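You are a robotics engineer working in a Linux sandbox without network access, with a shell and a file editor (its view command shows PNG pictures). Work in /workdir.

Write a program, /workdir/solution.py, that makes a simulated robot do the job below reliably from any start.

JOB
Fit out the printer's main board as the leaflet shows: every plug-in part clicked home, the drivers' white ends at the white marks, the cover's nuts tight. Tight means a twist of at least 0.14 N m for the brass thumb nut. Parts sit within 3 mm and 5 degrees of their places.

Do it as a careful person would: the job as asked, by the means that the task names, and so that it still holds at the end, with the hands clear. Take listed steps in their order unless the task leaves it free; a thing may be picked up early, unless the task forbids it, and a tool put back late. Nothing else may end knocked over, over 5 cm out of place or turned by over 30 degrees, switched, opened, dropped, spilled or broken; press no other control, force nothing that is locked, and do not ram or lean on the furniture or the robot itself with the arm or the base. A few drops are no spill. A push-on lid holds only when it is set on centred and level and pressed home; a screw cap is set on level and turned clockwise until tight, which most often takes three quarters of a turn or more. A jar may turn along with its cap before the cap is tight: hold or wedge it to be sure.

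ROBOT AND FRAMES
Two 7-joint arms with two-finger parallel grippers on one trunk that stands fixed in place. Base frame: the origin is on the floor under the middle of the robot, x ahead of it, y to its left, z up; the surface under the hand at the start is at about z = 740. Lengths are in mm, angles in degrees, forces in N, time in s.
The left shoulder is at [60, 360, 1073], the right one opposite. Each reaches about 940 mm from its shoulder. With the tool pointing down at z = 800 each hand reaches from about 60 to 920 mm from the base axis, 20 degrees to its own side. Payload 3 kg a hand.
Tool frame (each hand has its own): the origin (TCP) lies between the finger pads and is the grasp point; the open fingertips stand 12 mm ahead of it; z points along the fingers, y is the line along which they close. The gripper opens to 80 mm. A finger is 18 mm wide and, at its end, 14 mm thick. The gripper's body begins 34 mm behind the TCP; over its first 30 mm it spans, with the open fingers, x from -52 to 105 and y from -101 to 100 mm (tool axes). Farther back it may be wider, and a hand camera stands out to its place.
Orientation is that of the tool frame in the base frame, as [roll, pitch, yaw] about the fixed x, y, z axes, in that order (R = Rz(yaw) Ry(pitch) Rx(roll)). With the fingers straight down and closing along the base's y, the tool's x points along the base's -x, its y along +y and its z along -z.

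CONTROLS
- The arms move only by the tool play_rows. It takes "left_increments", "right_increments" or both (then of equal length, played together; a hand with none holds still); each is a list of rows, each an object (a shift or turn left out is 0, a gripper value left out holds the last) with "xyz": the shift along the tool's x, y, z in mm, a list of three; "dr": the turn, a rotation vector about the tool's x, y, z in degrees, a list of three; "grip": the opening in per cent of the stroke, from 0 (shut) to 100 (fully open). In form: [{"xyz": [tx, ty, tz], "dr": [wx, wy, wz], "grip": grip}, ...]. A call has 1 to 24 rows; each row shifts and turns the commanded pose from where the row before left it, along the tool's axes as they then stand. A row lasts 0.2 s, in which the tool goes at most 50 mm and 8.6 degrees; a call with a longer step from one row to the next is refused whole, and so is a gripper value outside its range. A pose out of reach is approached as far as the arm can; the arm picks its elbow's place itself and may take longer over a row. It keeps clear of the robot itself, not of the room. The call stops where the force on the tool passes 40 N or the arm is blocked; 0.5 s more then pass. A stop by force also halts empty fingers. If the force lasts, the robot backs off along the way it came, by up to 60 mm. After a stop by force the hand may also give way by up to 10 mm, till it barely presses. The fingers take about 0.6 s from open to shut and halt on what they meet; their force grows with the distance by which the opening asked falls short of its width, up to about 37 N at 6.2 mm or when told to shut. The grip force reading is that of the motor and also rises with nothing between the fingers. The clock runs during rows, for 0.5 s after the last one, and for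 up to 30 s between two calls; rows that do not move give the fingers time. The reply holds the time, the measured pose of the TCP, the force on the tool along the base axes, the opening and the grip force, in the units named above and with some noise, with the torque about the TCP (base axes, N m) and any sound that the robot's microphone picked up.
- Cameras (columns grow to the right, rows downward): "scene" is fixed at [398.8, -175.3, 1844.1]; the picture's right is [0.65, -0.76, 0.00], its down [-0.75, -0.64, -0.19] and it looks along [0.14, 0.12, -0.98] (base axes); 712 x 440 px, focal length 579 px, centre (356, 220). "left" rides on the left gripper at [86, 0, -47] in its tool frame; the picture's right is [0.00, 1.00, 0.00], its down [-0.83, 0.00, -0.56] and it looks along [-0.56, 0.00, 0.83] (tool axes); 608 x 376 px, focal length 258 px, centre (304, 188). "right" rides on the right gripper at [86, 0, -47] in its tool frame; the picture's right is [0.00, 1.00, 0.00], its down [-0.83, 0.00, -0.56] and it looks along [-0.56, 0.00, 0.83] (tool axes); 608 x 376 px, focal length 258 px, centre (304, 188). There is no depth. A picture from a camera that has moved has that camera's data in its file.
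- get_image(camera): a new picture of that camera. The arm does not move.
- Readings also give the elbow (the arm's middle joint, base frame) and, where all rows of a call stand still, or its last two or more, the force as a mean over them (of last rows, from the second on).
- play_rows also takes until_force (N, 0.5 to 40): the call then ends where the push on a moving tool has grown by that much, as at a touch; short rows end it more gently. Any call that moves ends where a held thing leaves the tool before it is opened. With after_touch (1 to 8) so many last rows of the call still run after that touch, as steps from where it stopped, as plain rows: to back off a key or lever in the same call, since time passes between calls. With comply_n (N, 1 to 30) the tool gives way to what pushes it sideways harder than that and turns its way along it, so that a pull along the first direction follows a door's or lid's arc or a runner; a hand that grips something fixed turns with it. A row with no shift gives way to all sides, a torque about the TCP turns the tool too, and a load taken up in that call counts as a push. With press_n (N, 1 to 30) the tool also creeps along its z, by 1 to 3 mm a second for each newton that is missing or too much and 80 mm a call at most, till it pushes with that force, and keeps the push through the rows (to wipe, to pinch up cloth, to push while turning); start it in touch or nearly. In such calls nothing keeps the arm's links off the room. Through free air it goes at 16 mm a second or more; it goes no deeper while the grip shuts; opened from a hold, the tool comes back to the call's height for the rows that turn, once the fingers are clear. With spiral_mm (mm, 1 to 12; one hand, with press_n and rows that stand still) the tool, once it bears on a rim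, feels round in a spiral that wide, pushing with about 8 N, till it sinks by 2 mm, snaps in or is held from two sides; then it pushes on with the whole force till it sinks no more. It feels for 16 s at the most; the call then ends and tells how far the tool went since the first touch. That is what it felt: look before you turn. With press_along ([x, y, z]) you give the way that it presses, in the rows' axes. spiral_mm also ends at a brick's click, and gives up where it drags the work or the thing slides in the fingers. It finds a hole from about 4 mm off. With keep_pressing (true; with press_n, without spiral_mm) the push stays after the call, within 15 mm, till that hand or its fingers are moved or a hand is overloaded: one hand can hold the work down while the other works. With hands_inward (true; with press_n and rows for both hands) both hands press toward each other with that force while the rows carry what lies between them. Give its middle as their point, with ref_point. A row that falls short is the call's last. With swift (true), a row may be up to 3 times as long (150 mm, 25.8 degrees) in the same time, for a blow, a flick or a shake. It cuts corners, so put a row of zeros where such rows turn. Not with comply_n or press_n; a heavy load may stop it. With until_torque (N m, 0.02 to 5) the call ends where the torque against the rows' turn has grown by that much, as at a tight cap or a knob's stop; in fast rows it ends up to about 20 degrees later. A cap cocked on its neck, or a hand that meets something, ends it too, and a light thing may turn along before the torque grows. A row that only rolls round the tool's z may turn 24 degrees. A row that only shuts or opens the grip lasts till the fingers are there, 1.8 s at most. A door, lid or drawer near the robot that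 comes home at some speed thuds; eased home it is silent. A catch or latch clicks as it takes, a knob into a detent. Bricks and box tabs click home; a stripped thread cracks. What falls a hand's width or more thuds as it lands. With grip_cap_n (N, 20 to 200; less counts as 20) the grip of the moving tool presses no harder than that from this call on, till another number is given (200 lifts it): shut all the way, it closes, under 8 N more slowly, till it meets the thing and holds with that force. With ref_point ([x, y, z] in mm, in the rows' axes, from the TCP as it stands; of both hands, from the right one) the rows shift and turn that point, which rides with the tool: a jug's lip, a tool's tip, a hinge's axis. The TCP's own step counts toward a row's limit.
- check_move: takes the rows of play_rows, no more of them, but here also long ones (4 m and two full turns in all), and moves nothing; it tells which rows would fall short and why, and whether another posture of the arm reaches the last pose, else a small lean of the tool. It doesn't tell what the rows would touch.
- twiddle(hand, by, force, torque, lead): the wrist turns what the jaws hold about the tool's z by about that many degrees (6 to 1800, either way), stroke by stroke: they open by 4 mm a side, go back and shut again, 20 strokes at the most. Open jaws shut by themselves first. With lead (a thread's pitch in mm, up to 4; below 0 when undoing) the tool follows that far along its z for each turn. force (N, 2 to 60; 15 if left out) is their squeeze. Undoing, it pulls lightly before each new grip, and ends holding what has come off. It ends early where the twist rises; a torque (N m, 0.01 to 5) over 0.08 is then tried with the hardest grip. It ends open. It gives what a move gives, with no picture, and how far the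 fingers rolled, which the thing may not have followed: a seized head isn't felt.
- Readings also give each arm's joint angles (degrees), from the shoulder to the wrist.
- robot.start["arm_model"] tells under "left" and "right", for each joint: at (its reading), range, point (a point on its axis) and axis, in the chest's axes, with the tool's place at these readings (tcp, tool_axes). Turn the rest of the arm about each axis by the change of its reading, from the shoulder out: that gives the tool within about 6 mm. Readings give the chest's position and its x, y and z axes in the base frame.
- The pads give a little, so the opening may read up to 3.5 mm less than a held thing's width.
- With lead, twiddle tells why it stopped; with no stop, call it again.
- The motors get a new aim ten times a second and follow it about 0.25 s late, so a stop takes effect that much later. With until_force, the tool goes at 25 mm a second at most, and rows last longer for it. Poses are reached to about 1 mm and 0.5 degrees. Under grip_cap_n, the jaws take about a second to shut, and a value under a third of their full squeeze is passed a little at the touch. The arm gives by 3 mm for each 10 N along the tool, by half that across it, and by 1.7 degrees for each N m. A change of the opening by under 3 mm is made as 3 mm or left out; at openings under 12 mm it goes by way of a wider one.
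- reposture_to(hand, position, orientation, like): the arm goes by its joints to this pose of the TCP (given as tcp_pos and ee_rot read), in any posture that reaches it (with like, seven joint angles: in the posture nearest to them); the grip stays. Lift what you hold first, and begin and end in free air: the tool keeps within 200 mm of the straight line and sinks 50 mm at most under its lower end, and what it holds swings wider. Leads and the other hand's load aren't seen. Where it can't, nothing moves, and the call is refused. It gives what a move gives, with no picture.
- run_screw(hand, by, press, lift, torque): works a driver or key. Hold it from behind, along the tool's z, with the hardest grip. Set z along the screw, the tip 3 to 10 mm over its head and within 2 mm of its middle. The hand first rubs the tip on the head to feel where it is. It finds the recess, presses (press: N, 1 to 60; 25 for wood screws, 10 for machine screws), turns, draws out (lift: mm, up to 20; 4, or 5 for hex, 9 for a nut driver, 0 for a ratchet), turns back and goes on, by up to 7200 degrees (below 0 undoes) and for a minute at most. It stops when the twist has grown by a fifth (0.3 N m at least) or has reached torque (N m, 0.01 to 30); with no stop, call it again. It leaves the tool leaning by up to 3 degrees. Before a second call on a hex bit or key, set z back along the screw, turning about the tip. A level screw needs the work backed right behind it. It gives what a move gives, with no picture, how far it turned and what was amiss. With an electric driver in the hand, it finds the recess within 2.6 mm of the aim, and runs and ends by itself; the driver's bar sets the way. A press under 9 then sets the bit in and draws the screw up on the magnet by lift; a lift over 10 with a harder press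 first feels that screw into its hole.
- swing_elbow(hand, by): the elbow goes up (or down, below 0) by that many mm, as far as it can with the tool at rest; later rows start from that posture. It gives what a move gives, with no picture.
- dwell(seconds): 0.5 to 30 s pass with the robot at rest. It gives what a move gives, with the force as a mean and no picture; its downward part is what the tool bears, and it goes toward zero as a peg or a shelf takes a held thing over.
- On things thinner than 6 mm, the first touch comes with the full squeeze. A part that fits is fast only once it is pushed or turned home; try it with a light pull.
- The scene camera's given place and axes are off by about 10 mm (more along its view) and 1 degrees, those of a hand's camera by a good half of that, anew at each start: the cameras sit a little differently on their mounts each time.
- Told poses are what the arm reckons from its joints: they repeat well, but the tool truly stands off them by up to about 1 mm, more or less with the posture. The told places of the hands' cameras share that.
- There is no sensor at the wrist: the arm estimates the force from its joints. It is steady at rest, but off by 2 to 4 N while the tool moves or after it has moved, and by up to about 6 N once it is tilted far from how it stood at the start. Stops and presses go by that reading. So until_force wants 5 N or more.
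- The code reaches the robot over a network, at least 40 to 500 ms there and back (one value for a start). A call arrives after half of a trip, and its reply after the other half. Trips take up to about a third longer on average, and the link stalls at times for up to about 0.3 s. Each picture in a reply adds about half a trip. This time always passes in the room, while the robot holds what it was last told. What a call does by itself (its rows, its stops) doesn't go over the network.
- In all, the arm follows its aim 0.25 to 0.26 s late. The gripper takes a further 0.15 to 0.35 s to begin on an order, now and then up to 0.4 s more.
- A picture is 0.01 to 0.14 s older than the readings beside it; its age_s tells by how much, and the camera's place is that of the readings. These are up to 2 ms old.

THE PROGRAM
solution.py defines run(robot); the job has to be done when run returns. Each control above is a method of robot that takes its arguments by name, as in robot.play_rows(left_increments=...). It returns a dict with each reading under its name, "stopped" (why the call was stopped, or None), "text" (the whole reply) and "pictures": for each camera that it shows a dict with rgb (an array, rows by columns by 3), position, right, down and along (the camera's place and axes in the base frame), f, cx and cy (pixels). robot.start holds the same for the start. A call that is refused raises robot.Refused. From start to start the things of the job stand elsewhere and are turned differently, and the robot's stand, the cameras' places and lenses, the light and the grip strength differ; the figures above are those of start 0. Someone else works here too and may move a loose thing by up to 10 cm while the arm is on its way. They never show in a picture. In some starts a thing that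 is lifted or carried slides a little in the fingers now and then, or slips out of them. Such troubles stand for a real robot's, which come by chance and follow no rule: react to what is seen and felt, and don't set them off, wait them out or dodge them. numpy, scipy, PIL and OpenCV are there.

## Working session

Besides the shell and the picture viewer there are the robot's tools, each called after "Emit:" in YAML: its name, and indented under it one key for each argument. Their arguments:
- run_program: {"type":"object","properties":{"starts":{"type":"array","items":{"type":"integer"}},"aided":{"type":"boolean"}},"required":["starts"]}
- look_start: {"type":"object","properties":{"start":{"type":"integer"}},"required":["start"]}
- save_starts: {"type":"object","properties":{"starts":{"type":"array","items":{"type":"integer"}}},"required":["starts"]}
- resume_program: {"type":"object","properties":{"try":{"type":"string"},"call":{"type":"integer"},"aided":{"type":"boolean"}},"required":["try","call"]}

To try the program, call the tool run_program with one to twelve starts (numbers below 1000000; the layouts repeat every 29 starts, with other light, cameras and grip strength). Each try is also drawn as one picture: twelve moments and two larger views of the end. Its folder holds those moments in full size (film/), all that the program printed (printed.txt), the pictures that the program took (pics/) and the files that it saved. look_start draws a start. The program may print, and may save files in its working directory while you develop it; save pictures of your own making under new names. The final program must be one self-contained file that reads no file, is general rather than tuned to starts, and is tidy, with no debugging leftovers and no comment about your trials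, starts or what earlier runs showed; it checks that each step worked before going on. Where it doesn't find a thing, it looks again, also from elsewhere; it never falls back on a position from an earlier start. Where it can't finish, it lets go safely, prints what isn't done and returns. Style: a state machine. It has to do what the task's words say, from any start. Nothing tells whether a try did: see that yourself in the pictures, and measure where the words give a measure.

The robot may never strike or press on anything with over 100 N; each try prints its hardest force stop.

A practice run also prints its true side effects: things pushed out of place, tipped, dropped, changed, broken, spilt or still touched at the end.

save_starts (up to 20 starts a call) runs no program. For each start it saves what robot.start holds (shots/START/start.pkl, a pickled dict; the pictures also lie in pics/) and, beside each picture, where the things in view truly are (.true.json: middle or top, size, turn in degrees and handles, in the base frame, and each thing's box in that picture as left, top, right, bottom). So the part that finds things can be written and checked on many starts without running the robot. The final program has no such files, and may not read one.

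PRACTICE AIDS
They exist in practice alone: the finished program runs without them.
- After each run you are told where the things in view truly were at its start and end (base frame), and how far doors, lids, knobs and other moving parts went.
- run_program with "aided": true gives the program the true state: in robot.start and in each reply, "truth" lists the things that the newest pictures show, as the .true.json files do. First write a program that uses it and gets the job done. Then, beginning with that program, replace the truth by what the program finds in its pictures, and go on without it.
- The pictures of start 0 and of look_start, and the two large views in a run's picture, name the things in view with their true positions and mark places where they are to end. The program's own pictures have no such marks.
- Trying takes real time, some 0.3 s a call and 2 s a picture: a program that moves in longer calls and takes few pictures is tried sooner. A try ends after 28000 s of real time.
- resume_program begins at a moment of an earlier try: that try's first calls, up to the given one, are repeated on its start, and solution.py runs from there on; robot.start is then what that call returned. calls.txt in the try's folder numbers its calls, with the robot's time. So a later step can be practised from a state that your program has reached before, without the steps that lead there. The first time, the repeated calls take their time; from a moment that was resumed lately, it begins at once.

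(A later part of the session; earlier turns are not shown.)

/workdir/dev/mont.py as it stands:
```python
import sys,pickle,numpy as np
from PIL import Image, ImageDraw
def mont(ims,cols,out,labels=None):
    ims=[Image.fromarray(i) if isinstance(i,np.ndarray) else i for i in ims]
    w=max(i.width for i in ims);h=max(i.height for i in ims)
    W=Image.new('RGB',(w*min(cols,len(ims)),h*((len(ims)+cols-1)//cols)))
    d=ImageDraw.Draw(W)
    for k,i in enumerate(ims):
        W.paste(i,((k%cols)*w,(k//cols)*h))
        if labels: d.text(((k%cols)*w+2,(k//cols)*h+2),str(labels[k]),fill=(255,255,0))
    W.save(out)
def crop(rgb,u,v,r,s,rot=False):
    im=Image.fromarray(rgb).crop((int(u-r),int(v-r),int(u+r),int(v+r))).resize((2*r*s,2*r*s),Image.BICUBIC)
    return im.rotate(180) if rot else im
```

Emit:
run_program:
  starts: [0,2,4,6,7,13,16,20,22,23,25,27]
  aided: true

```text
start 0: the program ran to its end; ended at 179 s after 118 calls; force stops 0; side effects: none; picture: runs/014_start0/film.png
truly, at the start (base frame, mm): spacer sleeve middle [739.0, -41.0, 760.0], turned -103.0 degrees; spacer sleeve middle [814.0, 14.0, 760.0], turned -5.0 degrees; spacer sleeve middle [444.0, -50.0, 760.0], turned 152.0 degrees; spacer sleeve middle [517.0, -114.0, 760.0], turned -98.0 degrees; fan cover middle [710.0, -392.0, 752.0], turned 63.0 degrees; motor driver middle [375.0, 191.0, 751.0], turned 35.0 degrees; motor driver middle [648.0, 139.0, 751.0], turned -103.0 degrees; motor driver middle [644.0, 84.0, 751.0], turned 100.0 degrees; motor driver middle [484.0, -19.0, 751.0], turned 89.0 degrees; motor driver middle [519.0, -65.0, 751.0], turned 22.0 degrees; terminal block middle [519.0, -426.0, 751.0], turned 171.0 degrees; terminal block middle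 [561.0, -252.0, 751.0], turned 0.0 degrees; red fuse middle [513.0, 241.0, 743.0], turned 0.0 degrees; blue fuse middle [787.0, -88.0, 743.0], turned -93.0 degrees; yellow relay middle [481.0, -138.0, 753.0], turned 2.0 degrees; brass thumb nut middle [512.0, 133.0, 748.0], turned 129.0 degrees
truly, at the end (base frame, mm): spacer sleeve middle [739.0, -41.0, 760.0], turned -103.0 degrees; spacer sleeve middle [814.0, 14.0, 760.0], turned -5.0 degrees; spacer sleeve middle [444.0, -50.0, 760.0], turned 152.0 degrees; spacer sleeve middle [517.0, -114.0, 760.0], turned -98.0 degrees; fan cover middle [710.0, -392.0, 752.0], turned 63.0 degrees; motor driver middle [375.0, 191.0, 751.0], turned 35.0 degrees; motor driver middle [648.0, 139.0, 751.0], turned -103.0 degrees; motor driver middle [644.0, 84.0, 751.0], turned 100.0 degrees; motor driver middle [484.0, -19.0, 751.0], turned 89.0 degrees; motor driver middle [519.0, -65.0, 751.0], turned 22.0 degrees; terminal block middle [519.0, -426.0, 751.0], turned 171.0 degrees; terminal block middle [561.0, -252.0, 751.0], turned 0.0 degrees; red fuse middle [513.0, 241.0, 743.0], turned 0.0 degrees; blue fuse middle [787.0, -88.0, 743.0], turned -93.0 degrees; yellow relay middle [481.0, -138.0, 753.0], turned 2.0 degrees; brass thumb nut middle [512.0, 133.0, 748.0], turned 129.0 degrees
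[ 626. -122.  756.]
skip left -45 30 190 [ 642. -148.  860.] [802. 109.  42.]
skip left 0 30 200 [ 652. -122.  870.] [768. 104.  80.]
FAIL left [806.  18. 852.] -24.668553314286726 -7.016709298534876e-15 [733.  77.  45.] right_elbow: [-32.0, -363.8, 1385.9]
left joints allow a turn about the tool's z of: [210.0, -120.0]
chest position: [-0.0, 0.3, 1072.9]
chest axes: [[1.0, 0.0, 0.0], [0.0, 1.0, 0.0], [0.0, 0.0, 1.0]] [24.7, 75.5, 6.6, 24.6, -6.5, 80.0, -2.4]
real 130.14677786827087

start 2: the program ran to its end; ended at 227 s after 120 calls; force stops 0; side effects: none; picture: runs/014_start2/film.png
truly, at the start (base frame, mm): spacer sleeve middle [770.0, 265.0, 760.0], turned -28.0 degrees; spacer sleeve middle [754.0, -225.0, 760.0], turned 143.0 degrees; spacer sleeve middle [522.0, 71.0, 760.0], turned -19.0 degrees; spacer sleeve middle [594.0, 68.0, 760.0], turned -19.0 degrees; fan cover middle [604.0, -384.0, 752.0], turned 88.0 degrees; motor driver middle [548.0, 244.0, 751.0], turned -126.0 degrees; motor driver middle [580.0, 168.0, 751.0], turned 114.0 degrees; motor driver middle [445.0, 86.0, 751.0], turned -87.0 degrees; motor driver middle [514.0, -11.0, 751.0], turned 87.0 degrees; motor driver middle [422.0, -8.0, 751.0], turned -137.0 degrees; terminal block middle [463.0, -268.0, 751.0], turned 163.0 degrees; terminal block middle [521.0, -111.0, 751.0], turned 93.0 degrees; red fuse middle [754.0, 82.0, 749.0], turned 24.0 degrees; blue fuse middle [571.0, 0.0, 743.0], turned 147.0 degrees; yellow relay middle [468.0, -78.0, 753.0], turned -149.0 degrees; brass thumb nut middle [603.0, 244.0, 748.0], turned -74.0 degrees
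truly, at the end (base frame, mm): spacer sleeve middle [770.0, 265.0, 760.0], turned -28.0 degrees; spacer sleeve middle [522.0, 71.0, 760.0], turned -19.0 degrees; spacer sleeve middle [594.0, 68.0, 760.0], turned -19.0 degrees; fan cover middle [604.0, -384.0, 752.0], turned 88.0 degrees; motor driver middle [548.0, 244.0, 751.0], turned -126.0 degrees; motor driver middle [445.0, 86.0, 751.0], turned -87.0 degrees; motor driver middle [514.0, -11.0, 751.0], turned 87.0 degrees; motor driver middle [422.0, -8.0, 751.0], turned -137.0 degrees; terminal block middle [463.0, -268.0, 751.0], turned 163.0 degrees; terminal block middle [521.0, -111.0, 751.0], turned 93.0 degrees; red fuse middle [754.0, 82.0, 749.0], turned 24.0 degrees; blue fuse middle [571.0, 0.0, 743.0], turned 147.0 degrees; yellow relay middle [468.0, -78.0, 753.0], turned -149.0 degrees; brass thumb nut middle [603.0, 244.0, 748.0], turned -74.0 degrees; brass thumb nut middle [527.0, 27.0, 748.0], turned -97.0 degrees; brass thumb nut middle [642.0, 120.0, 748.0], turned 161.0 degrees
[ 624. -114.  756.]
skip left -45 30 190 [ 639. -140.  861.] [794. 109.  41.]
skip left 0 30 200 [ 650. -115.  871.] [762. 104.  79.]
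real 154.2943971157074

start 4: the program ran to its end; ended at 206 s after 111 calls; force stops 0; side effects: none; picture: runs/014_start4/film.png
truly, at the start (base frame, mm): spacer sleeve middle [539.0, 184.0, 760.0], turned 14.0 degrees; spacer sleeve middle [469.0, 363.0, 760.0], turned -173.0 degrees; spacer sleeve middle [604.0, 358.0, 760.0], turned 26.0 degrees; spacer sleeve middle [783.0, 409.0, 760.0], turned 5.0 degrees; fan cover middle [700.0, -298.0, 752.0], turned -102.0 degrees; motor driver middle [616.0, 259.0, 751.0], turned -118.0 degrees; motor driver middle [523.0, 321.0, 751.0], turned -84.0 degrees; motor driver middle [510.0, 267.0, 751.0], turned 110.0 degrees; motor driver middle [537.0, 120.0, 751.0], turned 117.0 degrees; motor driver middle [570.0, 233.0, 751.0], turned -95.0 degrees; terminal block middle [581.0, 14.0, 751.0], turned 155.0 degrees; terminal block middle [428.0, -266.0, 751.0], turned 32.0 degrees; red fuse middle [786.0, -2.0, 743.0], turned -13.0 degrees; blue fuse middle [886.0, 341.0, 743.0], turned -128.0 degrees; yellow relay middle [772.0, -110.0, 753.0], turned -34.0 degrees; brass thumb nut middle [689.0, 353.0, 748.0], turned 172.0 degrees
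truly, at the end (base frame, mm): spacer sleeve middle [539.0, 184.0, 760.0], turned 14.0 degrees; spacer sleeve middle [469.0, 363.0, 760.0], turned -173.0 degrees; spacer sleeve middle [604.0, 358.0, 760.0], turned 26.0 degrees; spacer sleeve middle [783.0, 409.0, 760.0], turned 5.0 degrees; fan cover middle [755.0, -248.0, 752.0], turned -98.0 degrees; motor driver middle [616.0, 259.0, 751.0], turned -118.0 degrees; motor driver middle [523.0, 321.0, 751.0], turned -84.0 degrees; motor driver middle [510.0, 267.0, 751.0], turned 110.0 degrees; motor driver middle [537.0, 120.0, 751.0], turned 117.0 degrees; motor driver middle [570.0, 233.0, 751.0], turned -95.0 degrees; terminal block middle [581.0, 14.0, 751.0], turned 155.0 degrees; terminal block middle [428.0, -266.0, 751.0], turned 32.0 degrees; red fuse middle [786.0, -2.0, 743.0], turned -13.0 degrees; yellow relay middle [772.0, -110.0, 753.0], turned -34.0 degrees; brass thumb nut middle [689.0, 353.0, 748.0], turned 172.0 degrees; brass thumb nut middle [492.0, 172.0, 748.0], turned -129.0 degrees
[670.  34. 756.]
skip left -45 30 190 [687.   9. 861.] [743. 108.  31.]
skip left 0 30 200 [696.  35. 871.] [731. 107.  69.]
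FAIL left [876. 342. 836.] -1.3246421347495811 -7.016709298534876e-15 [729.  76.  45.]  -371.0, 1385.8]
left joints allow a turn about the tool's z of: [210.0, -120.0]
chest position: [0.1, 0.2, 1073.0]
chest axes: [[1.0, 0.0001, -0.0001], [-0.0001, 1.0, -0.0001], [0.0001, 0.0001, 1.0]] [0.6, 74.4, 4.4, 26.8, -4.4, 78.7, 0.6]
skip right -45 30 190 [686.  60. 862.] [781. 109. -35.]
skip right 0 30 200 [696.  34. 872.] [761. 106. -73.]
real 144.60176515579224

start 6: the program ran to its end; ended at 173 s after 116 calls; force stops 0; side effects: none; picture: runs/014_start6/film.png
truly, at the start (base frame, mm): spacer sleeve middle [732.0, 224.0, 760.0], turned -92.0 degrees; spacer sleeve middle [547.0, 2.0, 760.0], turned -41.0 degrees; spacer sleeve middle [769.0, 85.0, 766.0], turned -132.0 degrees; spacer sleeve middle [905.0, 98.0, 760.0], turned 176.0 degrees; fan cover middle [690.0, -520.0, 752.0], turned 53.0 degrees; motor driver middle [444.0, 49.0, 751.0], turned 126.0 degrees; motor driver middle [619.0, 149.0, 751.0], turned -56.0 degrees; motor driver middle [516.0, 73.0, 751.0], turned -112.0 degrees; motor driver middle [565.0, 51.0, 751.0], turned -49.0 degrees; motor driver middle [508.0, -223.0, 751.0], turned -121.0 degrees; terminal block middle [522.0, -170.0, 751.0], turned 76.0 degrees; terminal block middle [549.0, -258.0, 751.0], turned -25.0 degrees; red fuse middle [480.0, 127.0, 743.0], turned 173.0 degrees; blue fuse middle [468.0, -162.0, 743.0], turned 60.0 degrees; yellow relay middle [446.0, -337.0, 753.0], turned -85.0 degrees; brass thumb nut middle [624.0, 190.0, 748.0], turned -90.0 degrees
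truly, at the end (base frame, mm): spacer sleeve middle [732.0, 224.0, 760.0], turned -92.0 degrees; spacer sleeve middle [547.0, 2.0, 760.0], turned -41.0 degrees; spacer sleeve middle [769.0, 85.0, 766.0], turned -132.0 degrees; spacer sleeve middle [905.0, 98.0, 760.0], turned 176.0 degrees; fan cover middle [690.0, -520.0, 752.0], turned 53.0 degrees; motor driver middle [444.0, 49.0, 751.0], turned 126.0 degrees; motor driver middle [619.0, 149.0, 751.0], turned -56.0 degrees; motor driver middle [516.0, 73.0, 751.0], turned -112.0 degrees; motor driver middle [565.0, 51.0, 751.0], turned -49.0 degrees; motor driver middle [508.0, -223.0, 751.0], turned -121.0 degrees; terminal block middle [522.0, -170.0, 751.0], turned 76.0 degrees; terminal block middle [549.0, -258.0, 751.0], turned -25.0 degrees; red fuse middle [480.0, 127.0, 743.0], turned 173.0 degrees; blue fuse middle [468.0, -162.0, 743.0], turned 60.0 degrees; yellow relay middle [446.0, -337.0, 753.0], turned -85.0 degrees; brass thumb nut middle [624.0, 190.0, 748.0], turned -90.0 degrees
[ 628. -170.  756.]
skip left -45 30 190 [ 644. -196.  861.] [836. 109.  44.]
skip left -90 15 170 [ 618. -185.  848.] [733.  89.   3.]
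skip left 0 30 200 [ 654. -170.  871.] [797. 103.  82.]
FAIL left [896. 101. 853.] -17.226529180888633 -7.016709298534876e-15 [788.  77.  45.] elbow: [-34.0, -366.0, 1386.1]
left joints allow a turn about the tool's z of: [210.0, -120.0]
chest position: [0.0, 0.1, 1073.1]
chest axes: [[1.0, 0.0, 0.0], [0.0, 1.0, -0.0001], [0.0, 0.0001, 1.0]] [17.4, 74.6, 6.7, 26.3, -6.3, 79.2, 0.9]
real 130.74642491340637

start 7: the program ran to its end; ended at 167 s after 114 calls; force stops 0; side effects: none; picture: runs/014_start7/film.png
truly, at the start (base frame, mm): spacer sleeve middle [852.0, 144.0, 760.0], turned -73.0 degrees; spacer sleeve middle [672.0, -13.0, 746.0], turned 95.0 degrees; spacer sleeve middle [426.0, 152.0, 760.0], turned -151.0 degrees; spacer sleeve middle [737.0, -33.0, 760.0], turned 85.0 degrees; fan cover middle [704.0, -285.0, 752.0], turned -150.0 degrees; motor driver middle [500.0, 138.0, 751.0], turned 91.0 degrees; motor driver middle [541.0, 192.0, 751.0], turned 2.0 degrees; motor driver middle [383.0, 94.0, 751.0], turned 25.0 degrees; motor driver middle [448.0, -36.0, 751.0], turned 103.0 degrees; motor driver middle [491.0, -52.0, 751.0], turned -63.0 degrees; terminal block middle [604.0, -460.0, 751.0], turned -111.0 degrees; terminal block middle [641.0, -432.0, 751.0], turned 40.0 degrees; red fuse middle [810.0, 192.0, 743.0], turned 105.0 degrees; blue fuse middle [761.0, -104.0, 743.0], turned -117.0 degrees; yellow relay middle [485.0, -213.0, 753.0], turned -59.0 degrees; brass thumb nut middle [685.0, 264.0, 748.0], turned 106.0 degrees
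truly, at the end (base frame, mm): spacer sleeve middle [852.0, 144.0, 760.0], turned -73.0 degrees; spacer sleeve middle [672.0, -13.0, 746.0], turned 95.0 degrees; spacer sleeve middle [426.0, 152.0, 760.0], turned -151.0 degrees; spacer sleeve middle [737.0, -33.0, 760.0], turned 85.0 degrees; fan cover middle [704.0, -285.0, 752.0], turned -150.0 degrees; motor driver middle [500.0, 138.0, 751.0], turned 91.0 degrees; motor driver middle [541.0, 192.0, 751.0], turned 2.0 degrees; motor driver middle [383.0, 94.0, 751.0], turned 25.0 degrees; motor driver middle [448.0, -36.0, 751.0], turned 103.0 degrees; motor driver middle [491.0, -52.0, 751.0], turned -63.0 degrees; terminal block middle [604.0, -460.0, 751.0], turned -111.0 degrees; terminal block middle [641.0, -432.0, 751.0], turned 40.0 degrees; red fuse middle [810.0, 192.0, 743.0], turned 105.0 degrees; blue fuse middle [761.0, -104.0, 743.0], turned -117.0 degrees; yellow relay middle [485.0, -213.0, 753.0], turned -59.0 degrees; brass thumb nut middle [685.0, 264.0, 748.0], turned 106.0 degrees
[ 628. -118.  756.]
skip left -45 30 190 [ 645. -143.  861.] [800. 109.  41.]
skip left 0 30 200 [ 654. -117.  871.] [767. 104.  79.]
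FAIL left [843. 147. 853.] -15.250220895319558 -7.016709298534876e-15 [723.  77.  45.] -378.0, 1385.0]
left joints allow a turn about the tool's z of: [210.0, -120.0]
chest position: [0.2, -0.0, 1072.9]
chest axes: [[1.0, 0.0001, -0.0001], [-0.0001, 1.0, -0.0001], [0.0001, 0.0001, 1.0]] [13.9, 74.5, 6.7, 26.5, -6.4, 79.0, 0.2]
real 110.03649711608887

start 13: the program ran to its end; ended at 183 s after 118 calls; force stops 0; side effects: none; picture: runs/014_start13/film.png
truly, at the start (base frame, mm): spacer sleeve middle [733.0, 34.0, 760.0], turned 3.0 degrees; spacer sleeve middle [456.0, 246.0, 760.0], turned 139.0 degrees; spacer sleeve middle [834.0, 364.0, 760.0], turned -56.0 degrees; spacer sleeve middle [592.0, 197.0, 760.0], turned -85.0 degrees; fan cover middle [602.0, -232.0, 752.0], turned 176.0 degrees; motor driver middle [597.0, 425.0, 751.0], turned 61.0 degrees; motor driver middle [396.0, 194.0, 751.0], turned -147.0 degrees; motor driver middle [495.0, 280.0, 751.0], turned -125.0 degrees; motor driver middle [511.0, 90.0, 751.0], turned -45.0 degrees; motor driver middle [422.0, 59.0, 751.0], turned 169.0 degrees; terminal block middle [555.0, -122.0, 751.0], turned 71.0 degrees; terminal block middle [491.0, -52.0, 751.0], turned 103.0 degrees; red fuse middle [462.0, 68.0, 743.0], turned -27.0 degrees; blue fuse middle [710.0, -35.0, 747.0], turned 180.0 degrees; yellow relay middle [467.0, -135.0, 753.0], turned -152.0 degrees; brass thumb nut middle [672.0, 338.0, 748.0], turned 157.0 degrees
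truly, at the end (base frame, mm): spacer sleeve middle [733.0, 34.0, 760.0], turned 3.0 degrees; spacer sleeve middle [456.0, 246.0, 760.0], turned 139.0 degrees; spacer sleeve middle [834.0, 364.0, 760.0], turned -56.0 degrees; spacer sleeve middle [592.0, 197.0, 760.0], turned -85.0 degrees; fan cover middle [602.0, -232.0, 752.0], turned 176.0 degrees; motor driver middle [597.0, 425.0, 751.0], turned 61.0 degrees; motor driver middle [396.0, 194.0, 751.0], turned -147.0 degrees; motor driver middle [495.0, 280.0, 751.0], turned -125.0 degrees; motor driver middle [511.0, 90.0, 751.0], turned -45.0 degrees; motor driver middle [422.0, 59.0, 751.0], turned 169.0 degrees; terminal block middle [555.0, -122.0, 751.0], turned 71.0 degrees; terminal block middle [491.0, -52.0, 751.0], turned 103.0 degrees; red fuse middle [462.0, 68.0, 743.0], turned -27.0 degrees; blue fuse middle [710.0, -35.0, 747.0], turned 180.0 degrees; yellow relay middle [467.0, -135.0, 753.0], turned -152.0 degrees; brass thumb nut middle [672.0, 338.0, 748.0], turned 157.0 degrees
[624. -18. 756.]
skip left -45 30 190 [639. -44. 862.] [733. 109.  36.]
skip left 0 30 200 [649. -18. 872.] [712.  99.  72.]
skip right -45 30 190 [640.   9. 861.] [714. 102. -34.]
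real 138.69608306884766

start 16: the program ran to its end; ended at 172 s after 108 calls; force stops 0; side effects: none; picture: runs/014_start16/film.png
truly, at the start (base frame, mm): spacer sleeve middle [537.0, 0.0, 760.0], turned -37.0 degrees; spacer sleeve middle [695.0, -21.0, 760.0], turned 31.0 degrees; spacer sleeve middle [612.0, -27.0, 760.0], turned 146.0 degrees; spacer sleeve middle [807.0, -105.0, 760.0], turned 49.0 degrees; fan cover middle [706.0, -547.0, 752.0], turned -108.0 degrees; motor driver middle [482.0, 108.0, 751.0], turned 69.0 degrees; motor driver middle [505.0, 55.0, 751.0], turned -145.0 degrees; motor driver middle [612.0, 32.0, 751.0], turned -82.0 degrees; motor driver middle [501.0, -34.0, 751.0], turned 170.0 degrees; motor driver middle [548.0, -101.0, 751.0], turned -45.0 degrees; terminal block middle [511.0, -252.0, 751.0], turned -3.0 degrees; terminal block middle [446.0, -455.0, 751.0], turned -138.0 degrees; red fuse middle [580.0, 161.0, 743.0], turned 42.0 degrees; blue fuse middle [855.0, -277.0, 743.0], turned 48.0 degrees; yellow relay middle [692.0, -399.0, 753.0], turned -83.0 degrees; brass thumb nut middle [610.0, 109.0, 748.0], turned -83.0 degrees
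truly, at the end (base frame, mm): spacer sleeve middle [537.0, 0.0, 760.0], turned -37.0 degrees; spacer sleeve middle [695.0, -21.0, 760.0], turned 31.0 degrees; spacer sleeve middle [612.0, -27.0, 760.0], turned 146.0 degrees; spacer sleeve middle [807.0, -105.0, 760.0], turned 49.0 degrees; fan cover middle [706.0, -547.0, 752.0], turned -108.0 degrees; motor driver middle [482.0, 108.0, 751.0], turned 69.0 degrees; motor driver middle [505.0, 55.0, 751.0], turned -145.0 degrees; motor driver middle [612.0, 32.0, 751.0], turned -82.0 degrees; motor driver middle [501.0, -34.0, 751.0], turned 170.0 degrees; motor driver middle [548.0, -101.0, 751.0], turned -45.0 degrees; terminal block middle [511.0, -252.0, 751.0], turned -3.0 degrees; terminal block middle [446.0, -455.0, 751.0], turned -138.0 degrees; red fuse middle [580.0, 161.0, 743.0], turned 42.0 degrees; blue fuse middle [855.0, -277.0, 743.0], turned 48.0 degrees; yellow relay middle [692.0, -399.0, 753.0], turned -83.0 degrees; brass thumb nut middle [610.0, 109.0, 748.0], turned -83.0 degrees
[ 678. -178.  756.]
skip left -45 30 190 [ 694. -203.  861.] [877. 109.  42.]
skip left -90 15 170 [ 669. -192.  848.] [773.  88.   1.]
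skip left -135 0 190 [ 684. -164.  865.] [726.  78. -50.]
skip left -165 0 190 [ 689. -173.  865.] [736.  78. -80.]
skip left 45 0 190 [ 652. -192.  865.] [722.  78. 133.]
skip left 0 30 200 [ 703. -177.  871.] [841. 104.  81.]
skip left -70 0 150 [ 669. -179.  832.] [726.  75.  16.]
real 109.12653255462646

start 20: the program ran to its end; ended at 164 s after 112 calls; force stops 0; side effects: none; picture: runs/014_start20/film.png
truly, at the start (base frame, mm): spacer sleeve middle [456.0, 51.0, 760.0], turned 127.0 degrees; spacer sleeve middle [650.0, 353.0, 760.0], turned -90.0 degrees; spacer sleeve middle [891.0, 266.0, 760.0], turned -41.0 degrees; spacer sleeve middle [583.0, -144.0, 746.0], turned -164.0 degrees; fan cover middle [697.0, -284.0, 752.0], turned -68.0 degrees; motor driver middle [506.0, 334.0, 751.0], turned -154.0 degrees; motor driver middle [628.0, 227.0, 751.0], turned -88.0 degrees; motor driver middle [459.0, 203.0, 751.0], turned -49.0 degrees; motor driver middle [514.0, 62.0, 751.0], turned -117.0 degrees; motor driver middle [488.0, 102.0, 751.0], turned -23.0 degrees; terminal block middle [805.0, -34.0, 751.0], turned 86.0 degrees; terminal block middle [740.0, -29.0, 751.0], turned 41.0 degrees; red fuse middle [605.0, 275.0, 743.0], turned -76.0 degrees; blue fuse middle [795.0, 56.0, 743.0], turned -134.0 degrees; yellow relay middle [523.0, 7.0, 753.0], turned 53.0 degrees; brass thumb nut middle [651.0, 317.0, 748.0], turned -63.0 degrees
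truly, at the end (base frame, mm): spacer sleeve middle [650.0, 353.0, 760.0], turned -90.0 degrees; spacer sleeve middle [891.0, 266.0, 760.0], turned -41.0 degrees; spacer sleeve middle [583.0, -144.0, 746.0], turned -164.0 degrees; fan cover middle [697.0, -284.0, 752.0], turned -68.0 degrees; motor driver middle [628.0, 227.0, 751.0], turned -88.0 degrees; motor driver middle [514.0, 62.0, 751.0], turned -117.0 degrees; motor driver middle [488.0, 102.0, 751.0], turned -23.0 degrees; terminal block middle [805.0, -34.0, 751.0], turned 86.0 degrees; terminal block middle [740.0, -29.0, 751.0], turned 41.0 degrees; red fuse middle [605.0, 275.0, 743.0], turned -76.0 degrees; blue fuse middle [795.0, 56.0, 743.0], turned -134.0 degrees; yellow relay middle [523.0, 7.0, 753.0], turned 53.0 degrees; brass thumb nut middle [651.0, 317.0, 748.0], turned -63.0 degrees; brass thumb nut middle [541.0, 198.0, 748.0], turned -164.0 degrees; brass thumb nut middle [586.0, 197.0, 748.0], turned -76.0 degrees; brass thumb nut middle [582.0, 132.0, 748.0], turned -139.0 degrees
[616. -24. 756.]
skip left -45 30 190 [632. -51. 860.] [732. 109.  37.]
skip left 0 30 200 [642. -25. 870.] [709.  97.  72.]
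FAIL left [882. 266. 852.] -6.44610159295911 -7.016709298534876e-15 [740.  77.  45.] bow: [-33.1, -369.9, 1386.1]
left joints allow a turn about the tool's z of: [200.0, -130.0]
chest position: [-0.3, -0.1, 1073.1]
chest axes: [[1.0, 0.0, 0.0002], [0.0, 1.0, 0.0], [-0.0002, 0.0, 1.0]] [4.6, 73.0, 5.5, 29.1, -5.4, 77.9, -6.3]
real 107.67946004867554

start 22: the program ran to its end; ended at 187 s after 121 calls; force stops 0; side effects: none; picture: runs/014_start22/film.png
truly, at the start (base frame, mm): spacer sleeve middle [911.0, 194.0, 760.0], turned -161.0 degrees; spacer sleeve middle [378.0, 66.0, 760.0], turned -109.0 degrees; spacer sleeve middle [503.0, 104.0, 760.0], turned -55.0 degrees; spacer sleeve middle [537.0, 110.0, 760.0], turned 73.0 degrees; fan cover middle [685.0, -311.0, 752.0], turned 27.0 degrees; motor driver middle [565.0, 178.0, 751.0], turned -10.0 degrees; motor driver middle [450.0, 190.0, 751.0], turned 39.0 degrees; motor driver middle [351.0, 23.0, 751.0], turned -48.0 degrees; motor driver middle [398.0, -8.0, 751.0], turned -78.0 degrees; motor driver middle [505.0, 39.0, 751.0], turned -87.0 degrees; terminal block middle [394.0, -153.0, 751.0], turned 128.0 degrees; terminal block middle [521.0, -87.0, 751.0], turned -93.0 degrees; red fuse middle [507.0, -44.0, 743.0], turned -113.0 degrees; blue fuse middle [669.0, 91.0, 746.0], turned -1.0 degrees; yellow relay middle [483.0, -203.0, 753.0], turned 76.0 degrees; brass thumb nut middle [577.0, 231.0, 748.0], turned -62.0 degrees
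truly, at the end (base frame, mm): spacer sleeve middle [911.0, 194.0, 760.0], turned -161.0 degrees; spacer sleeve middle [378.0, 66.0, 760.0], turned -109.0 degrees; spacer sleeve middle [503.0, 104.0, 760.0], turned -55.0 degrees; spacer sleeve middle [537.0, 110.0, 760.0], turned 73.0 degrees; fan cover middle [685.0, -311.0, 752.0], turned 27.0 degrees; motor driver middle [565.0, 178.0, 751.0], turned -10.0 degrees; motor driver middle [450.0, 190.0, 751.0], turned 39.0 degrees; motor driver middle [351.0, 23.0, 751.0], turned -48.0 degrees; motor driver middle [398.0, -8.0, 751.0], turned -78.0 degrees; motor driver middle [505.0, 39.0, 751.0], turned -87.0 degrees; terminal block middle [394.0, -153.0, 751.0], turned 128.0 degrees; terminal block middle [521.0, -87.0, 751.0], turned -93.0 degrees; red fuse middle [507.0, -44.0, 743.0], turned -113.0 degrees; blue fuse middle [669.0, 91.0, 746.0], turned -1.0 degrees; yellow relay middle [483.0, -203.0, 753.0], turned 76.0 degrees; brass thumb nut middle [577.0, 231.0, 748.0], turned -62.0 degrees
[ 628. -118.  756.]
skip left -45 30 190 [ 644. -144.  861.] [800. 109.  41.]
skip left 0 30 200 [ 654. -118.  871.] [767. 104.  79.]
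FAIL left [902. 196. 853.] -11.02480382223115 -7.016709298534876e-15 [770.  77.  45.] lbow: [-32.1, -363.3, 1386.0]
left joints allow a turn about the tool's z of: [200.0, -130.0]
chest position: [0.0, -0.2, 1073.0]
chest axes: [[1.0, 0.0001, 0.0], [-0.0001, 1.0, 0.0], [0.0, 0.0, 1.0]] [16.1, 73.8, 4.9, 27.7, -4.6, 78.6, -7.6]
real 119.31657266616821

start 23: the program ran to its end; ended at 187 s after 118 calls; force stops 0; side effects: none; picture: runs/014_start23/film.png
truly, at the start (base frame, mm): spacer sleeve middle [780.0, 46.0, 760.0], turned 136.0 degrees; spacer sleeve middle [598.0, 267.0, 760.0], turned 168.0 degrees; spacer sleeve middle [744.0, -32.0, 760.0], turned -8.0 degrees; spacer sleeve middle [742.0, 71.0, 760.0], turned 70.0 degrees; fan cover middle [656.0, -283.0, 752.0], turned -96.0 degrees; motor driver middle [518.0, 360.0, 751.0], turned -137.0 degrees; motor driver middle [573.0, 315.0, 751.0], turned -49.0 degrees; motor driver middle [440.0, 210.0, 751.0], turned 94.0 degrees; motor driver middle [488.0, 112.0, 751.0], turned 51.0 degrees; motor driver middle [467.0, 72.0, 751.0], turned 30.0 degrees; terminal block middle [467.0, -338.0, 751.0], turned 7.0 degrees; terminal block middle [784.0, -164.0, 751.0], turned -121.0 degrees; red fuse middle [611.0, 95.0, 745.0], turned -6.0 degrees; blue fuse middle [634.0, 221.0, 743.0], turned -149.0 degrees; yellow relay middle [461.0, -151.0, 753.0], turned -47.0 degrees; brass thumb nut middle [627.0, 318.0, 748.0], turned 0.0 degrees
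truly, at the end (base frame, mm): spacer sleeve middle [780.0, 46.0, 760.0], turned 136.0 degrees; spacer sleeve middle [598.0, 267.0, 760.0], turned 168.0 degrees; spacer sleeve middle [744.0, -32.0, 760.0], turned -8.0 degrees; spacer sleeve middle [742.0, 71.0, 760.0], turned 70.0 degrees; fan cover middle [656.0, -283.0, 752.0], turned -96.0 degrees; motor driver middle [518.0, 360.0, 751.0], turned -137.0 degrees; motor driver middle [573.0, 315.0, 751.0], turned -49.0 degrees; motor driver middle [440.0, 210.0, 751.0], turned 94.0 degrees; motor driver middle [488.0, 112.0, 751.0], turned 51.0 degrees; motor driver middle [467.0, 72.0, 751.0], turned 30.0 degrees; terminal block middle [467.0, -338.0, 751.0], turned 7.0 degrees; red fuse middle [611.0, 95.0, 745.0], turned -6.0 degrees; blue fuse middle [634.0, 221.0, 743.0], turned -149.0 degrees; yellow relay middle [461.0, -151.0, 753.0], turned -47.0 degrees; brass thumb nut middle [627.0, 318.0, 748.0], turned 0.0 degrees; brass thumb nut middle [489.0, 187.0, 748.0], turned 155.0 degrees
[616. -16. 756.]
skip left -45 30 190 [634. -44. 861.] [729. 109.  36.]
real 137.20451951026917

start 25: the program ran to its end; ended at 223 s after 121 calls; force stops 0; side effects: none; picture: runs/014_start25/film.png
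truly, at the start (base frame, mm): spacer sleeve middle [438.0, -15.0, 760.0], turned -33.0 degrees; spacer sleeve middle [747.0, -127.0, 760.0], turned -71.0 degrees; spacer sleeve middle [512.0, 49.0, 760.0], turned 97.0 degrees; spacer sleeve middle [695.0, 47.0, 746.0], turned 9.0 degrees; fan cover middle [743.0, -324.0, 752.0], turned -78.0 degrees; motor driver middle [596.0, 360.0, 751.0], turned 104.0 degrees; motor driver middle [591.0, 249.0, 751.0], turned -35.0 degrees; motor driver middle [507.0, 183.0, 751.0], turned 43.0 degrees; motor driver middle [503.0, 126.0, 751.0], turned -92.0 degrees; motor driver middle [566.0, 132.0, 751.0], turned 63.0 degrees; terminal block middle [480.0, -157.0, 751.0], turned -41.0 degrees; terminal block middle [452.0, -244.0, 751.0], turned 67.0 degrees; red fuse middle [751.0, -87.0, 743.0], turned -153.0 degrees; blue fuse middle [449.0, 47.0, 743.0], turned -26.0 degrees; yellow relay middle [516.0, -273.0, 753.0], turned -177.0 degrees; brass thumb nut middle [551.0, 300.0, 748.0], turned -171.0 degrees
truly, at the end (base frame, mm): spacer sleeve middle [438.0, -15.0, 760.0], turned -33.0 degrees; spacer sleeve middle [747.0, -127.0, 760.0], turned -71.0 degrees; spacer sleeve middle [512.0, 49.0, 760.0], turned 97.0 degrees; spacer sleeve middle [695.0, 47.0, 746.0], turned 9.0 degrees; fan cover middle [743.0, -324.0, 752.0], turned -78.0 degrees; motor driver middle [596.0, 360.0, 751.0], turned 104.0 degrees; motor driver middle [591.0, 249.0, 751.0], turned -35.0 degrees; motor driver middle [507.0, 183.0, 751.0], turned 43.0 degrees; motor driver middle [503.0, 126.0, 751.0], turned -92.0 degrees; motor driver middle [566.0, 132.0, 751.0], turned 63.0 degrees; terminal block middle [480.0, -157.0, 751.0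], turned -41.0 degrees; terminal block middle [452.0, -244.0, 751.0], turned 67.0 degrees; red fuse middle [751.0, -87.0, 743.0], turned -153.0 degrees; blue fuse middle [449.0, 47.0, 743.0], turned -26.0 degrees; yellow relay middle [516.0, -273.0, 753.0], turned -177.0 degrees; brass thumb nut middle [551.0, 300.0, 748.0], turned -171.0 degrees
[620. -80. 756.]
skip left -45 30 190 [ 637. -105.  861.] [770. 109.  40.]
skip left 0 30 200 [646. -79. 871.] [740. 105.  78.]
real 144.1172113418579

start 27: the program ran to its end; ended at 242 s after 120 calls; force stops 0; side effects: none; picture: runs/014_start27/film.png
truly, at the start (base frame, mm): spacer sleeve middle [479.0, 96.0, 760.0], turned 179.0 degrees; spacer sleeve middle [423.0, -50.0, 760.0], turned 0.0 degrees; spacer sleeve middle [552.0, 70.0, 760.0], turned 70.0 degrees; spacer sleeve middle [522.0, 150.0, 760.0], turned 111.0 degrees; fan cover middle [632.0, -433.0, 752.0], turned -172.0 degrees; motor driver middle [434.0, 62.0, 751.0], turned -166.0 degrees; motor driver middle [488.0, -41.0, 751.0], turned -67.0 degrees; motor driver middle [640.0, -25.0, 751.0], turned -83.0 degrees; motor driver middle [426.0, -100.0, 751.0], turned 168.0 degrees; motor driver middle [588.0, -17.0, 751.0], turned 160.0 degrees; terminal block middle [512.0, -202.0, 751.0], turned 3.0 degrees; terminal block middle [454.0, -385.0, 751.0], turned -174.0 degrees; red fuse middle [714.0, 183.0, 743.0], turned 179.0 degrees; blue fuse middle [824.0, 72.0, 743.0], turned 126.0 degrees; yellow relay middle [726.0, -289.0, 753.0], turned 165.0 degrees; brass thumb nut middle [627.0, 108.0, 748.0], turned 108.0 degrees
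truly, at the end (base frame, mm): spacer sleeve middle [479.0, 96.0, 760.0], turned 179.0 degrees; spacer sleeve middle [423.0, -50.0, 760.0], turned 0.0 degrees; spacer sleeve middle [552.0, 70.0, 760.0], turned 70.0 degrees; spacer sleeve middle [522.0, 150.0, 760.0], turned 111.0 degrees; fan cover middle [632.0, -433.0, 752.0], turned -172.0 degrees; motor driver middle [434.0, 62.0, 751.0], turned -166.0 degrees; motor driver middle [488.0, -41.0, 751.0], turned -67.0 degrees; motor driver middle [640.0, -25.0, 751.0], turned -83.0 degrees; motor driver middle [426.0, -100.0, 751.0], turned 168.0 degrees; motor driver middle [588.0, -17.0, 751.0], turned 160.0 degrees; terminal block middle [512.0, -202.0, 751.0], turned 3.0 degrees; terminal block middle [454.0, -385.0, 751.0], turned -174.0 degrees; red fuse middle [714.0, 183.0, 743.0], turned 179.0 degrees; blue fuse middle [824.0, 72.0, 743.0], turned 126.0 degrees; yellow relay middle [726.0, -289.0, 753.0], turned 165.0 degrees; brass thumb nut middle [627.0, 108.0, 748.0], turned 108.0 degrees
[ 628. -160.  756.]
skip left -45 30 190 [ 644. -185.  862.] [828. 109.  43.]
skip left -90 15 170 [ 618. -174.  849.] [725.  89.   3.]
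skip left 0 30 200 [ 653. -160.  872.] [790. 103.  82.]
real 156.18721652030945
```

```bash
cd /workdir; cat > dev/logs.py <<'EOF'
import pickle,sys,glob,numpy as np
sys.path.insert(0,'/workdir/dev')
from mont import *
np.set_printoptions(suppress=True,linewidth=200,precision=2)
def load(path):
    out=[]
    with open(path if path.endswith('.pkl') else path+'/log.pkl','rb') as f:
        while True:
            try: out.append(pickle.load(f))
            except Exception: break
    return out
def shots(log):
    last=log[0]['reply']; out=[]
    for e in log[1:]:
        if e['call']=='get_image':
            cam=e['args']['camera']; out.append({'cam':cam,'tag':e['tag'],'pic':e['reply']['pictures'][cam],'read':last,'n':e['n'],'truth':e['reply'].get('truth')})
        elif e['call'] not in('note','check_move'): last=e['reply']
    return out
class Fake:
    def __init__(s,start): s.start=start
EOF
python3 - <<'EOF'
import sys; sys.path.insert(0,'dev')
from logs import *
S=shots(load('runs/014_start2'))
I=[s for s in S if s['tag']=='survey']+[s for s in S if s['tag']=='cal'][:7]
mont([s['pic']['rgb'] for s in I],3,'tmp/m.png',[s['tag']+s['cam'] for s in I])
EOF
du -sh runs; df -h . | tail -1
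```

```text
913M	runs
/dev/vda        252G  2.4G   79G   3% /
```

View /workdir/tmp/m.png

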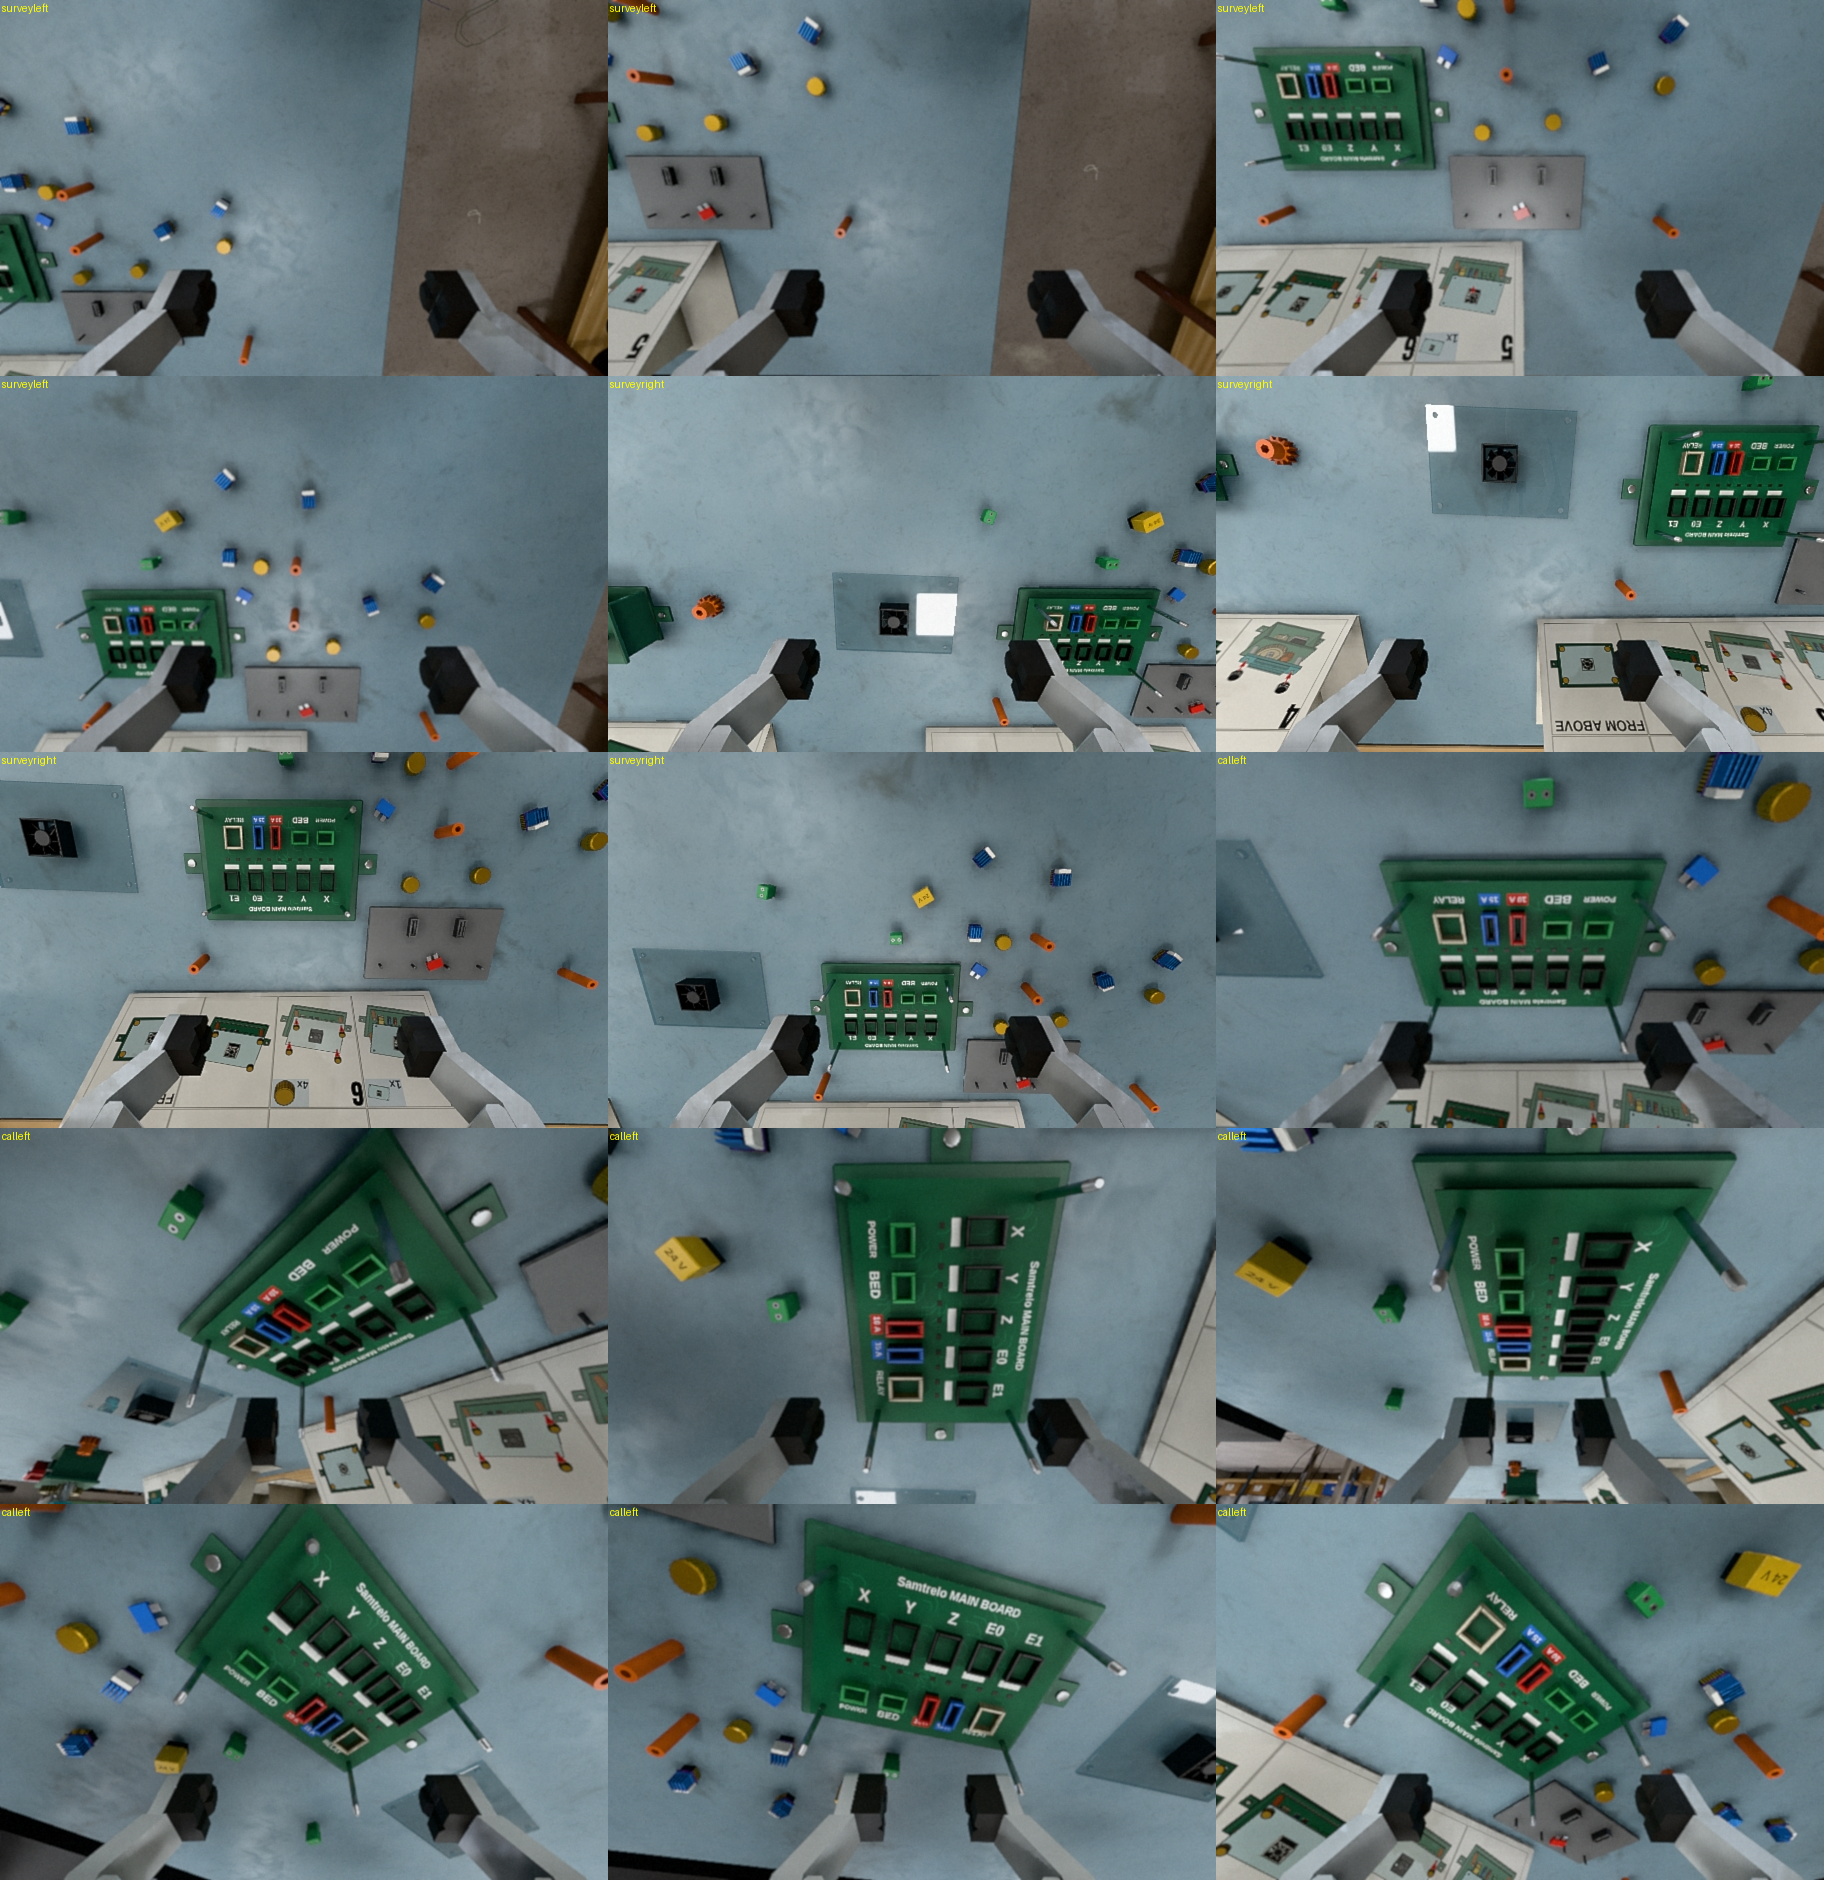

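```bash
cd /workdir; cat > tmp/crops.py <<'EOF'
import sys; sys.path.insert(0,'dev')
from logs import *
names=['motor driver','blue fuse','red fuse','spacer sleeve','brass thumb nut','yellow relay','terminal block']
rows=[]
for st in [0,2,4,6,7,13,16,20,22,23,25,27]:
    S=shots(load(f'runs/014_start{st}')); row=[]
    for n in names:
        c=[s for s in S if s['tag']=='look '+n][-1]
        row.append(crop(c['pic']['rgb'],304,188,32,2))
        c=([s for s in S if s['tag']=='pre '+n] or [c])[0]
        row.append(crop(c['pic']['rgb'],304,215 if c['tag'][0]=='p' else 188,32,2))
    rows+=row
    print(st,[np.median(s['pic']['rgb'][20:150,200:400].reshape(-1,3),0).astype(int).tolist() for s in S if s['tag']=='survey'][::4],[np.median(s['pic']['rgb'][20:250].reshape(-1,3),0).astype(int).tolist() for s in S if s['tag'][:3]=='pre'][:3])
mont(rows,14,'tmp/m.png')
EOF
python3 tmp/crops.py
```

```text
0 [[101, 125, 131], [112, 139, 148]] [[98, 125, 132], [106, 123, 126], [97, 118, 121]]
2 [[94, 115, 124], [122, 143, 151]] [[94, 112, 120], [96, 115, 124], [93, 111, 118]]
4 [[116, 141, 149], [147, 164, 169]] [[110, 131, 136], [104, 128, 135], [98, 120, 127]]
6 [[90, 115, 128], [106, 127, 137]] [[95, 120, 130], [92, 118, 130], [96, 122, 133]]
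7 [[124, 146, 150], [169, 193, 197]] [[143, 167, 173], [140, 160, 163], [123, 145, 149]]
13 [[114, 136, 143], [157, 179, 190]] [[127, 146, 152], [124, 138, 142], [114, 137, 145]]
16 [[109, 128, 137], [119, 146, 160]] [[100, 115, 122], [111, 132, 141], [109, 129, 139]]
20 [[104, 121, 128], [134, 151, 154]] [[118, 133, 138], [114, 129, 135], [114, 133, 140]]
22 [[107, 128, 136], [134, 154, 158]] [[113, 130, 137], [97, 112, 118], [92, 107, 113]]
23 [[103, 123, 124], [137, 147, 140]] [[112, 133, 134], [93, 111, 110], [103, 119, 117]]
25 [[85, 102, 104], [128, 147, 143]] [[96, 107, 107], [95, 113, 116], [97, 112, 114]]
27 [[95, 115, 124], [136, 165, 177]] [[117, 141, 152], [105, 124, 134], [107, 127, 136]]
```

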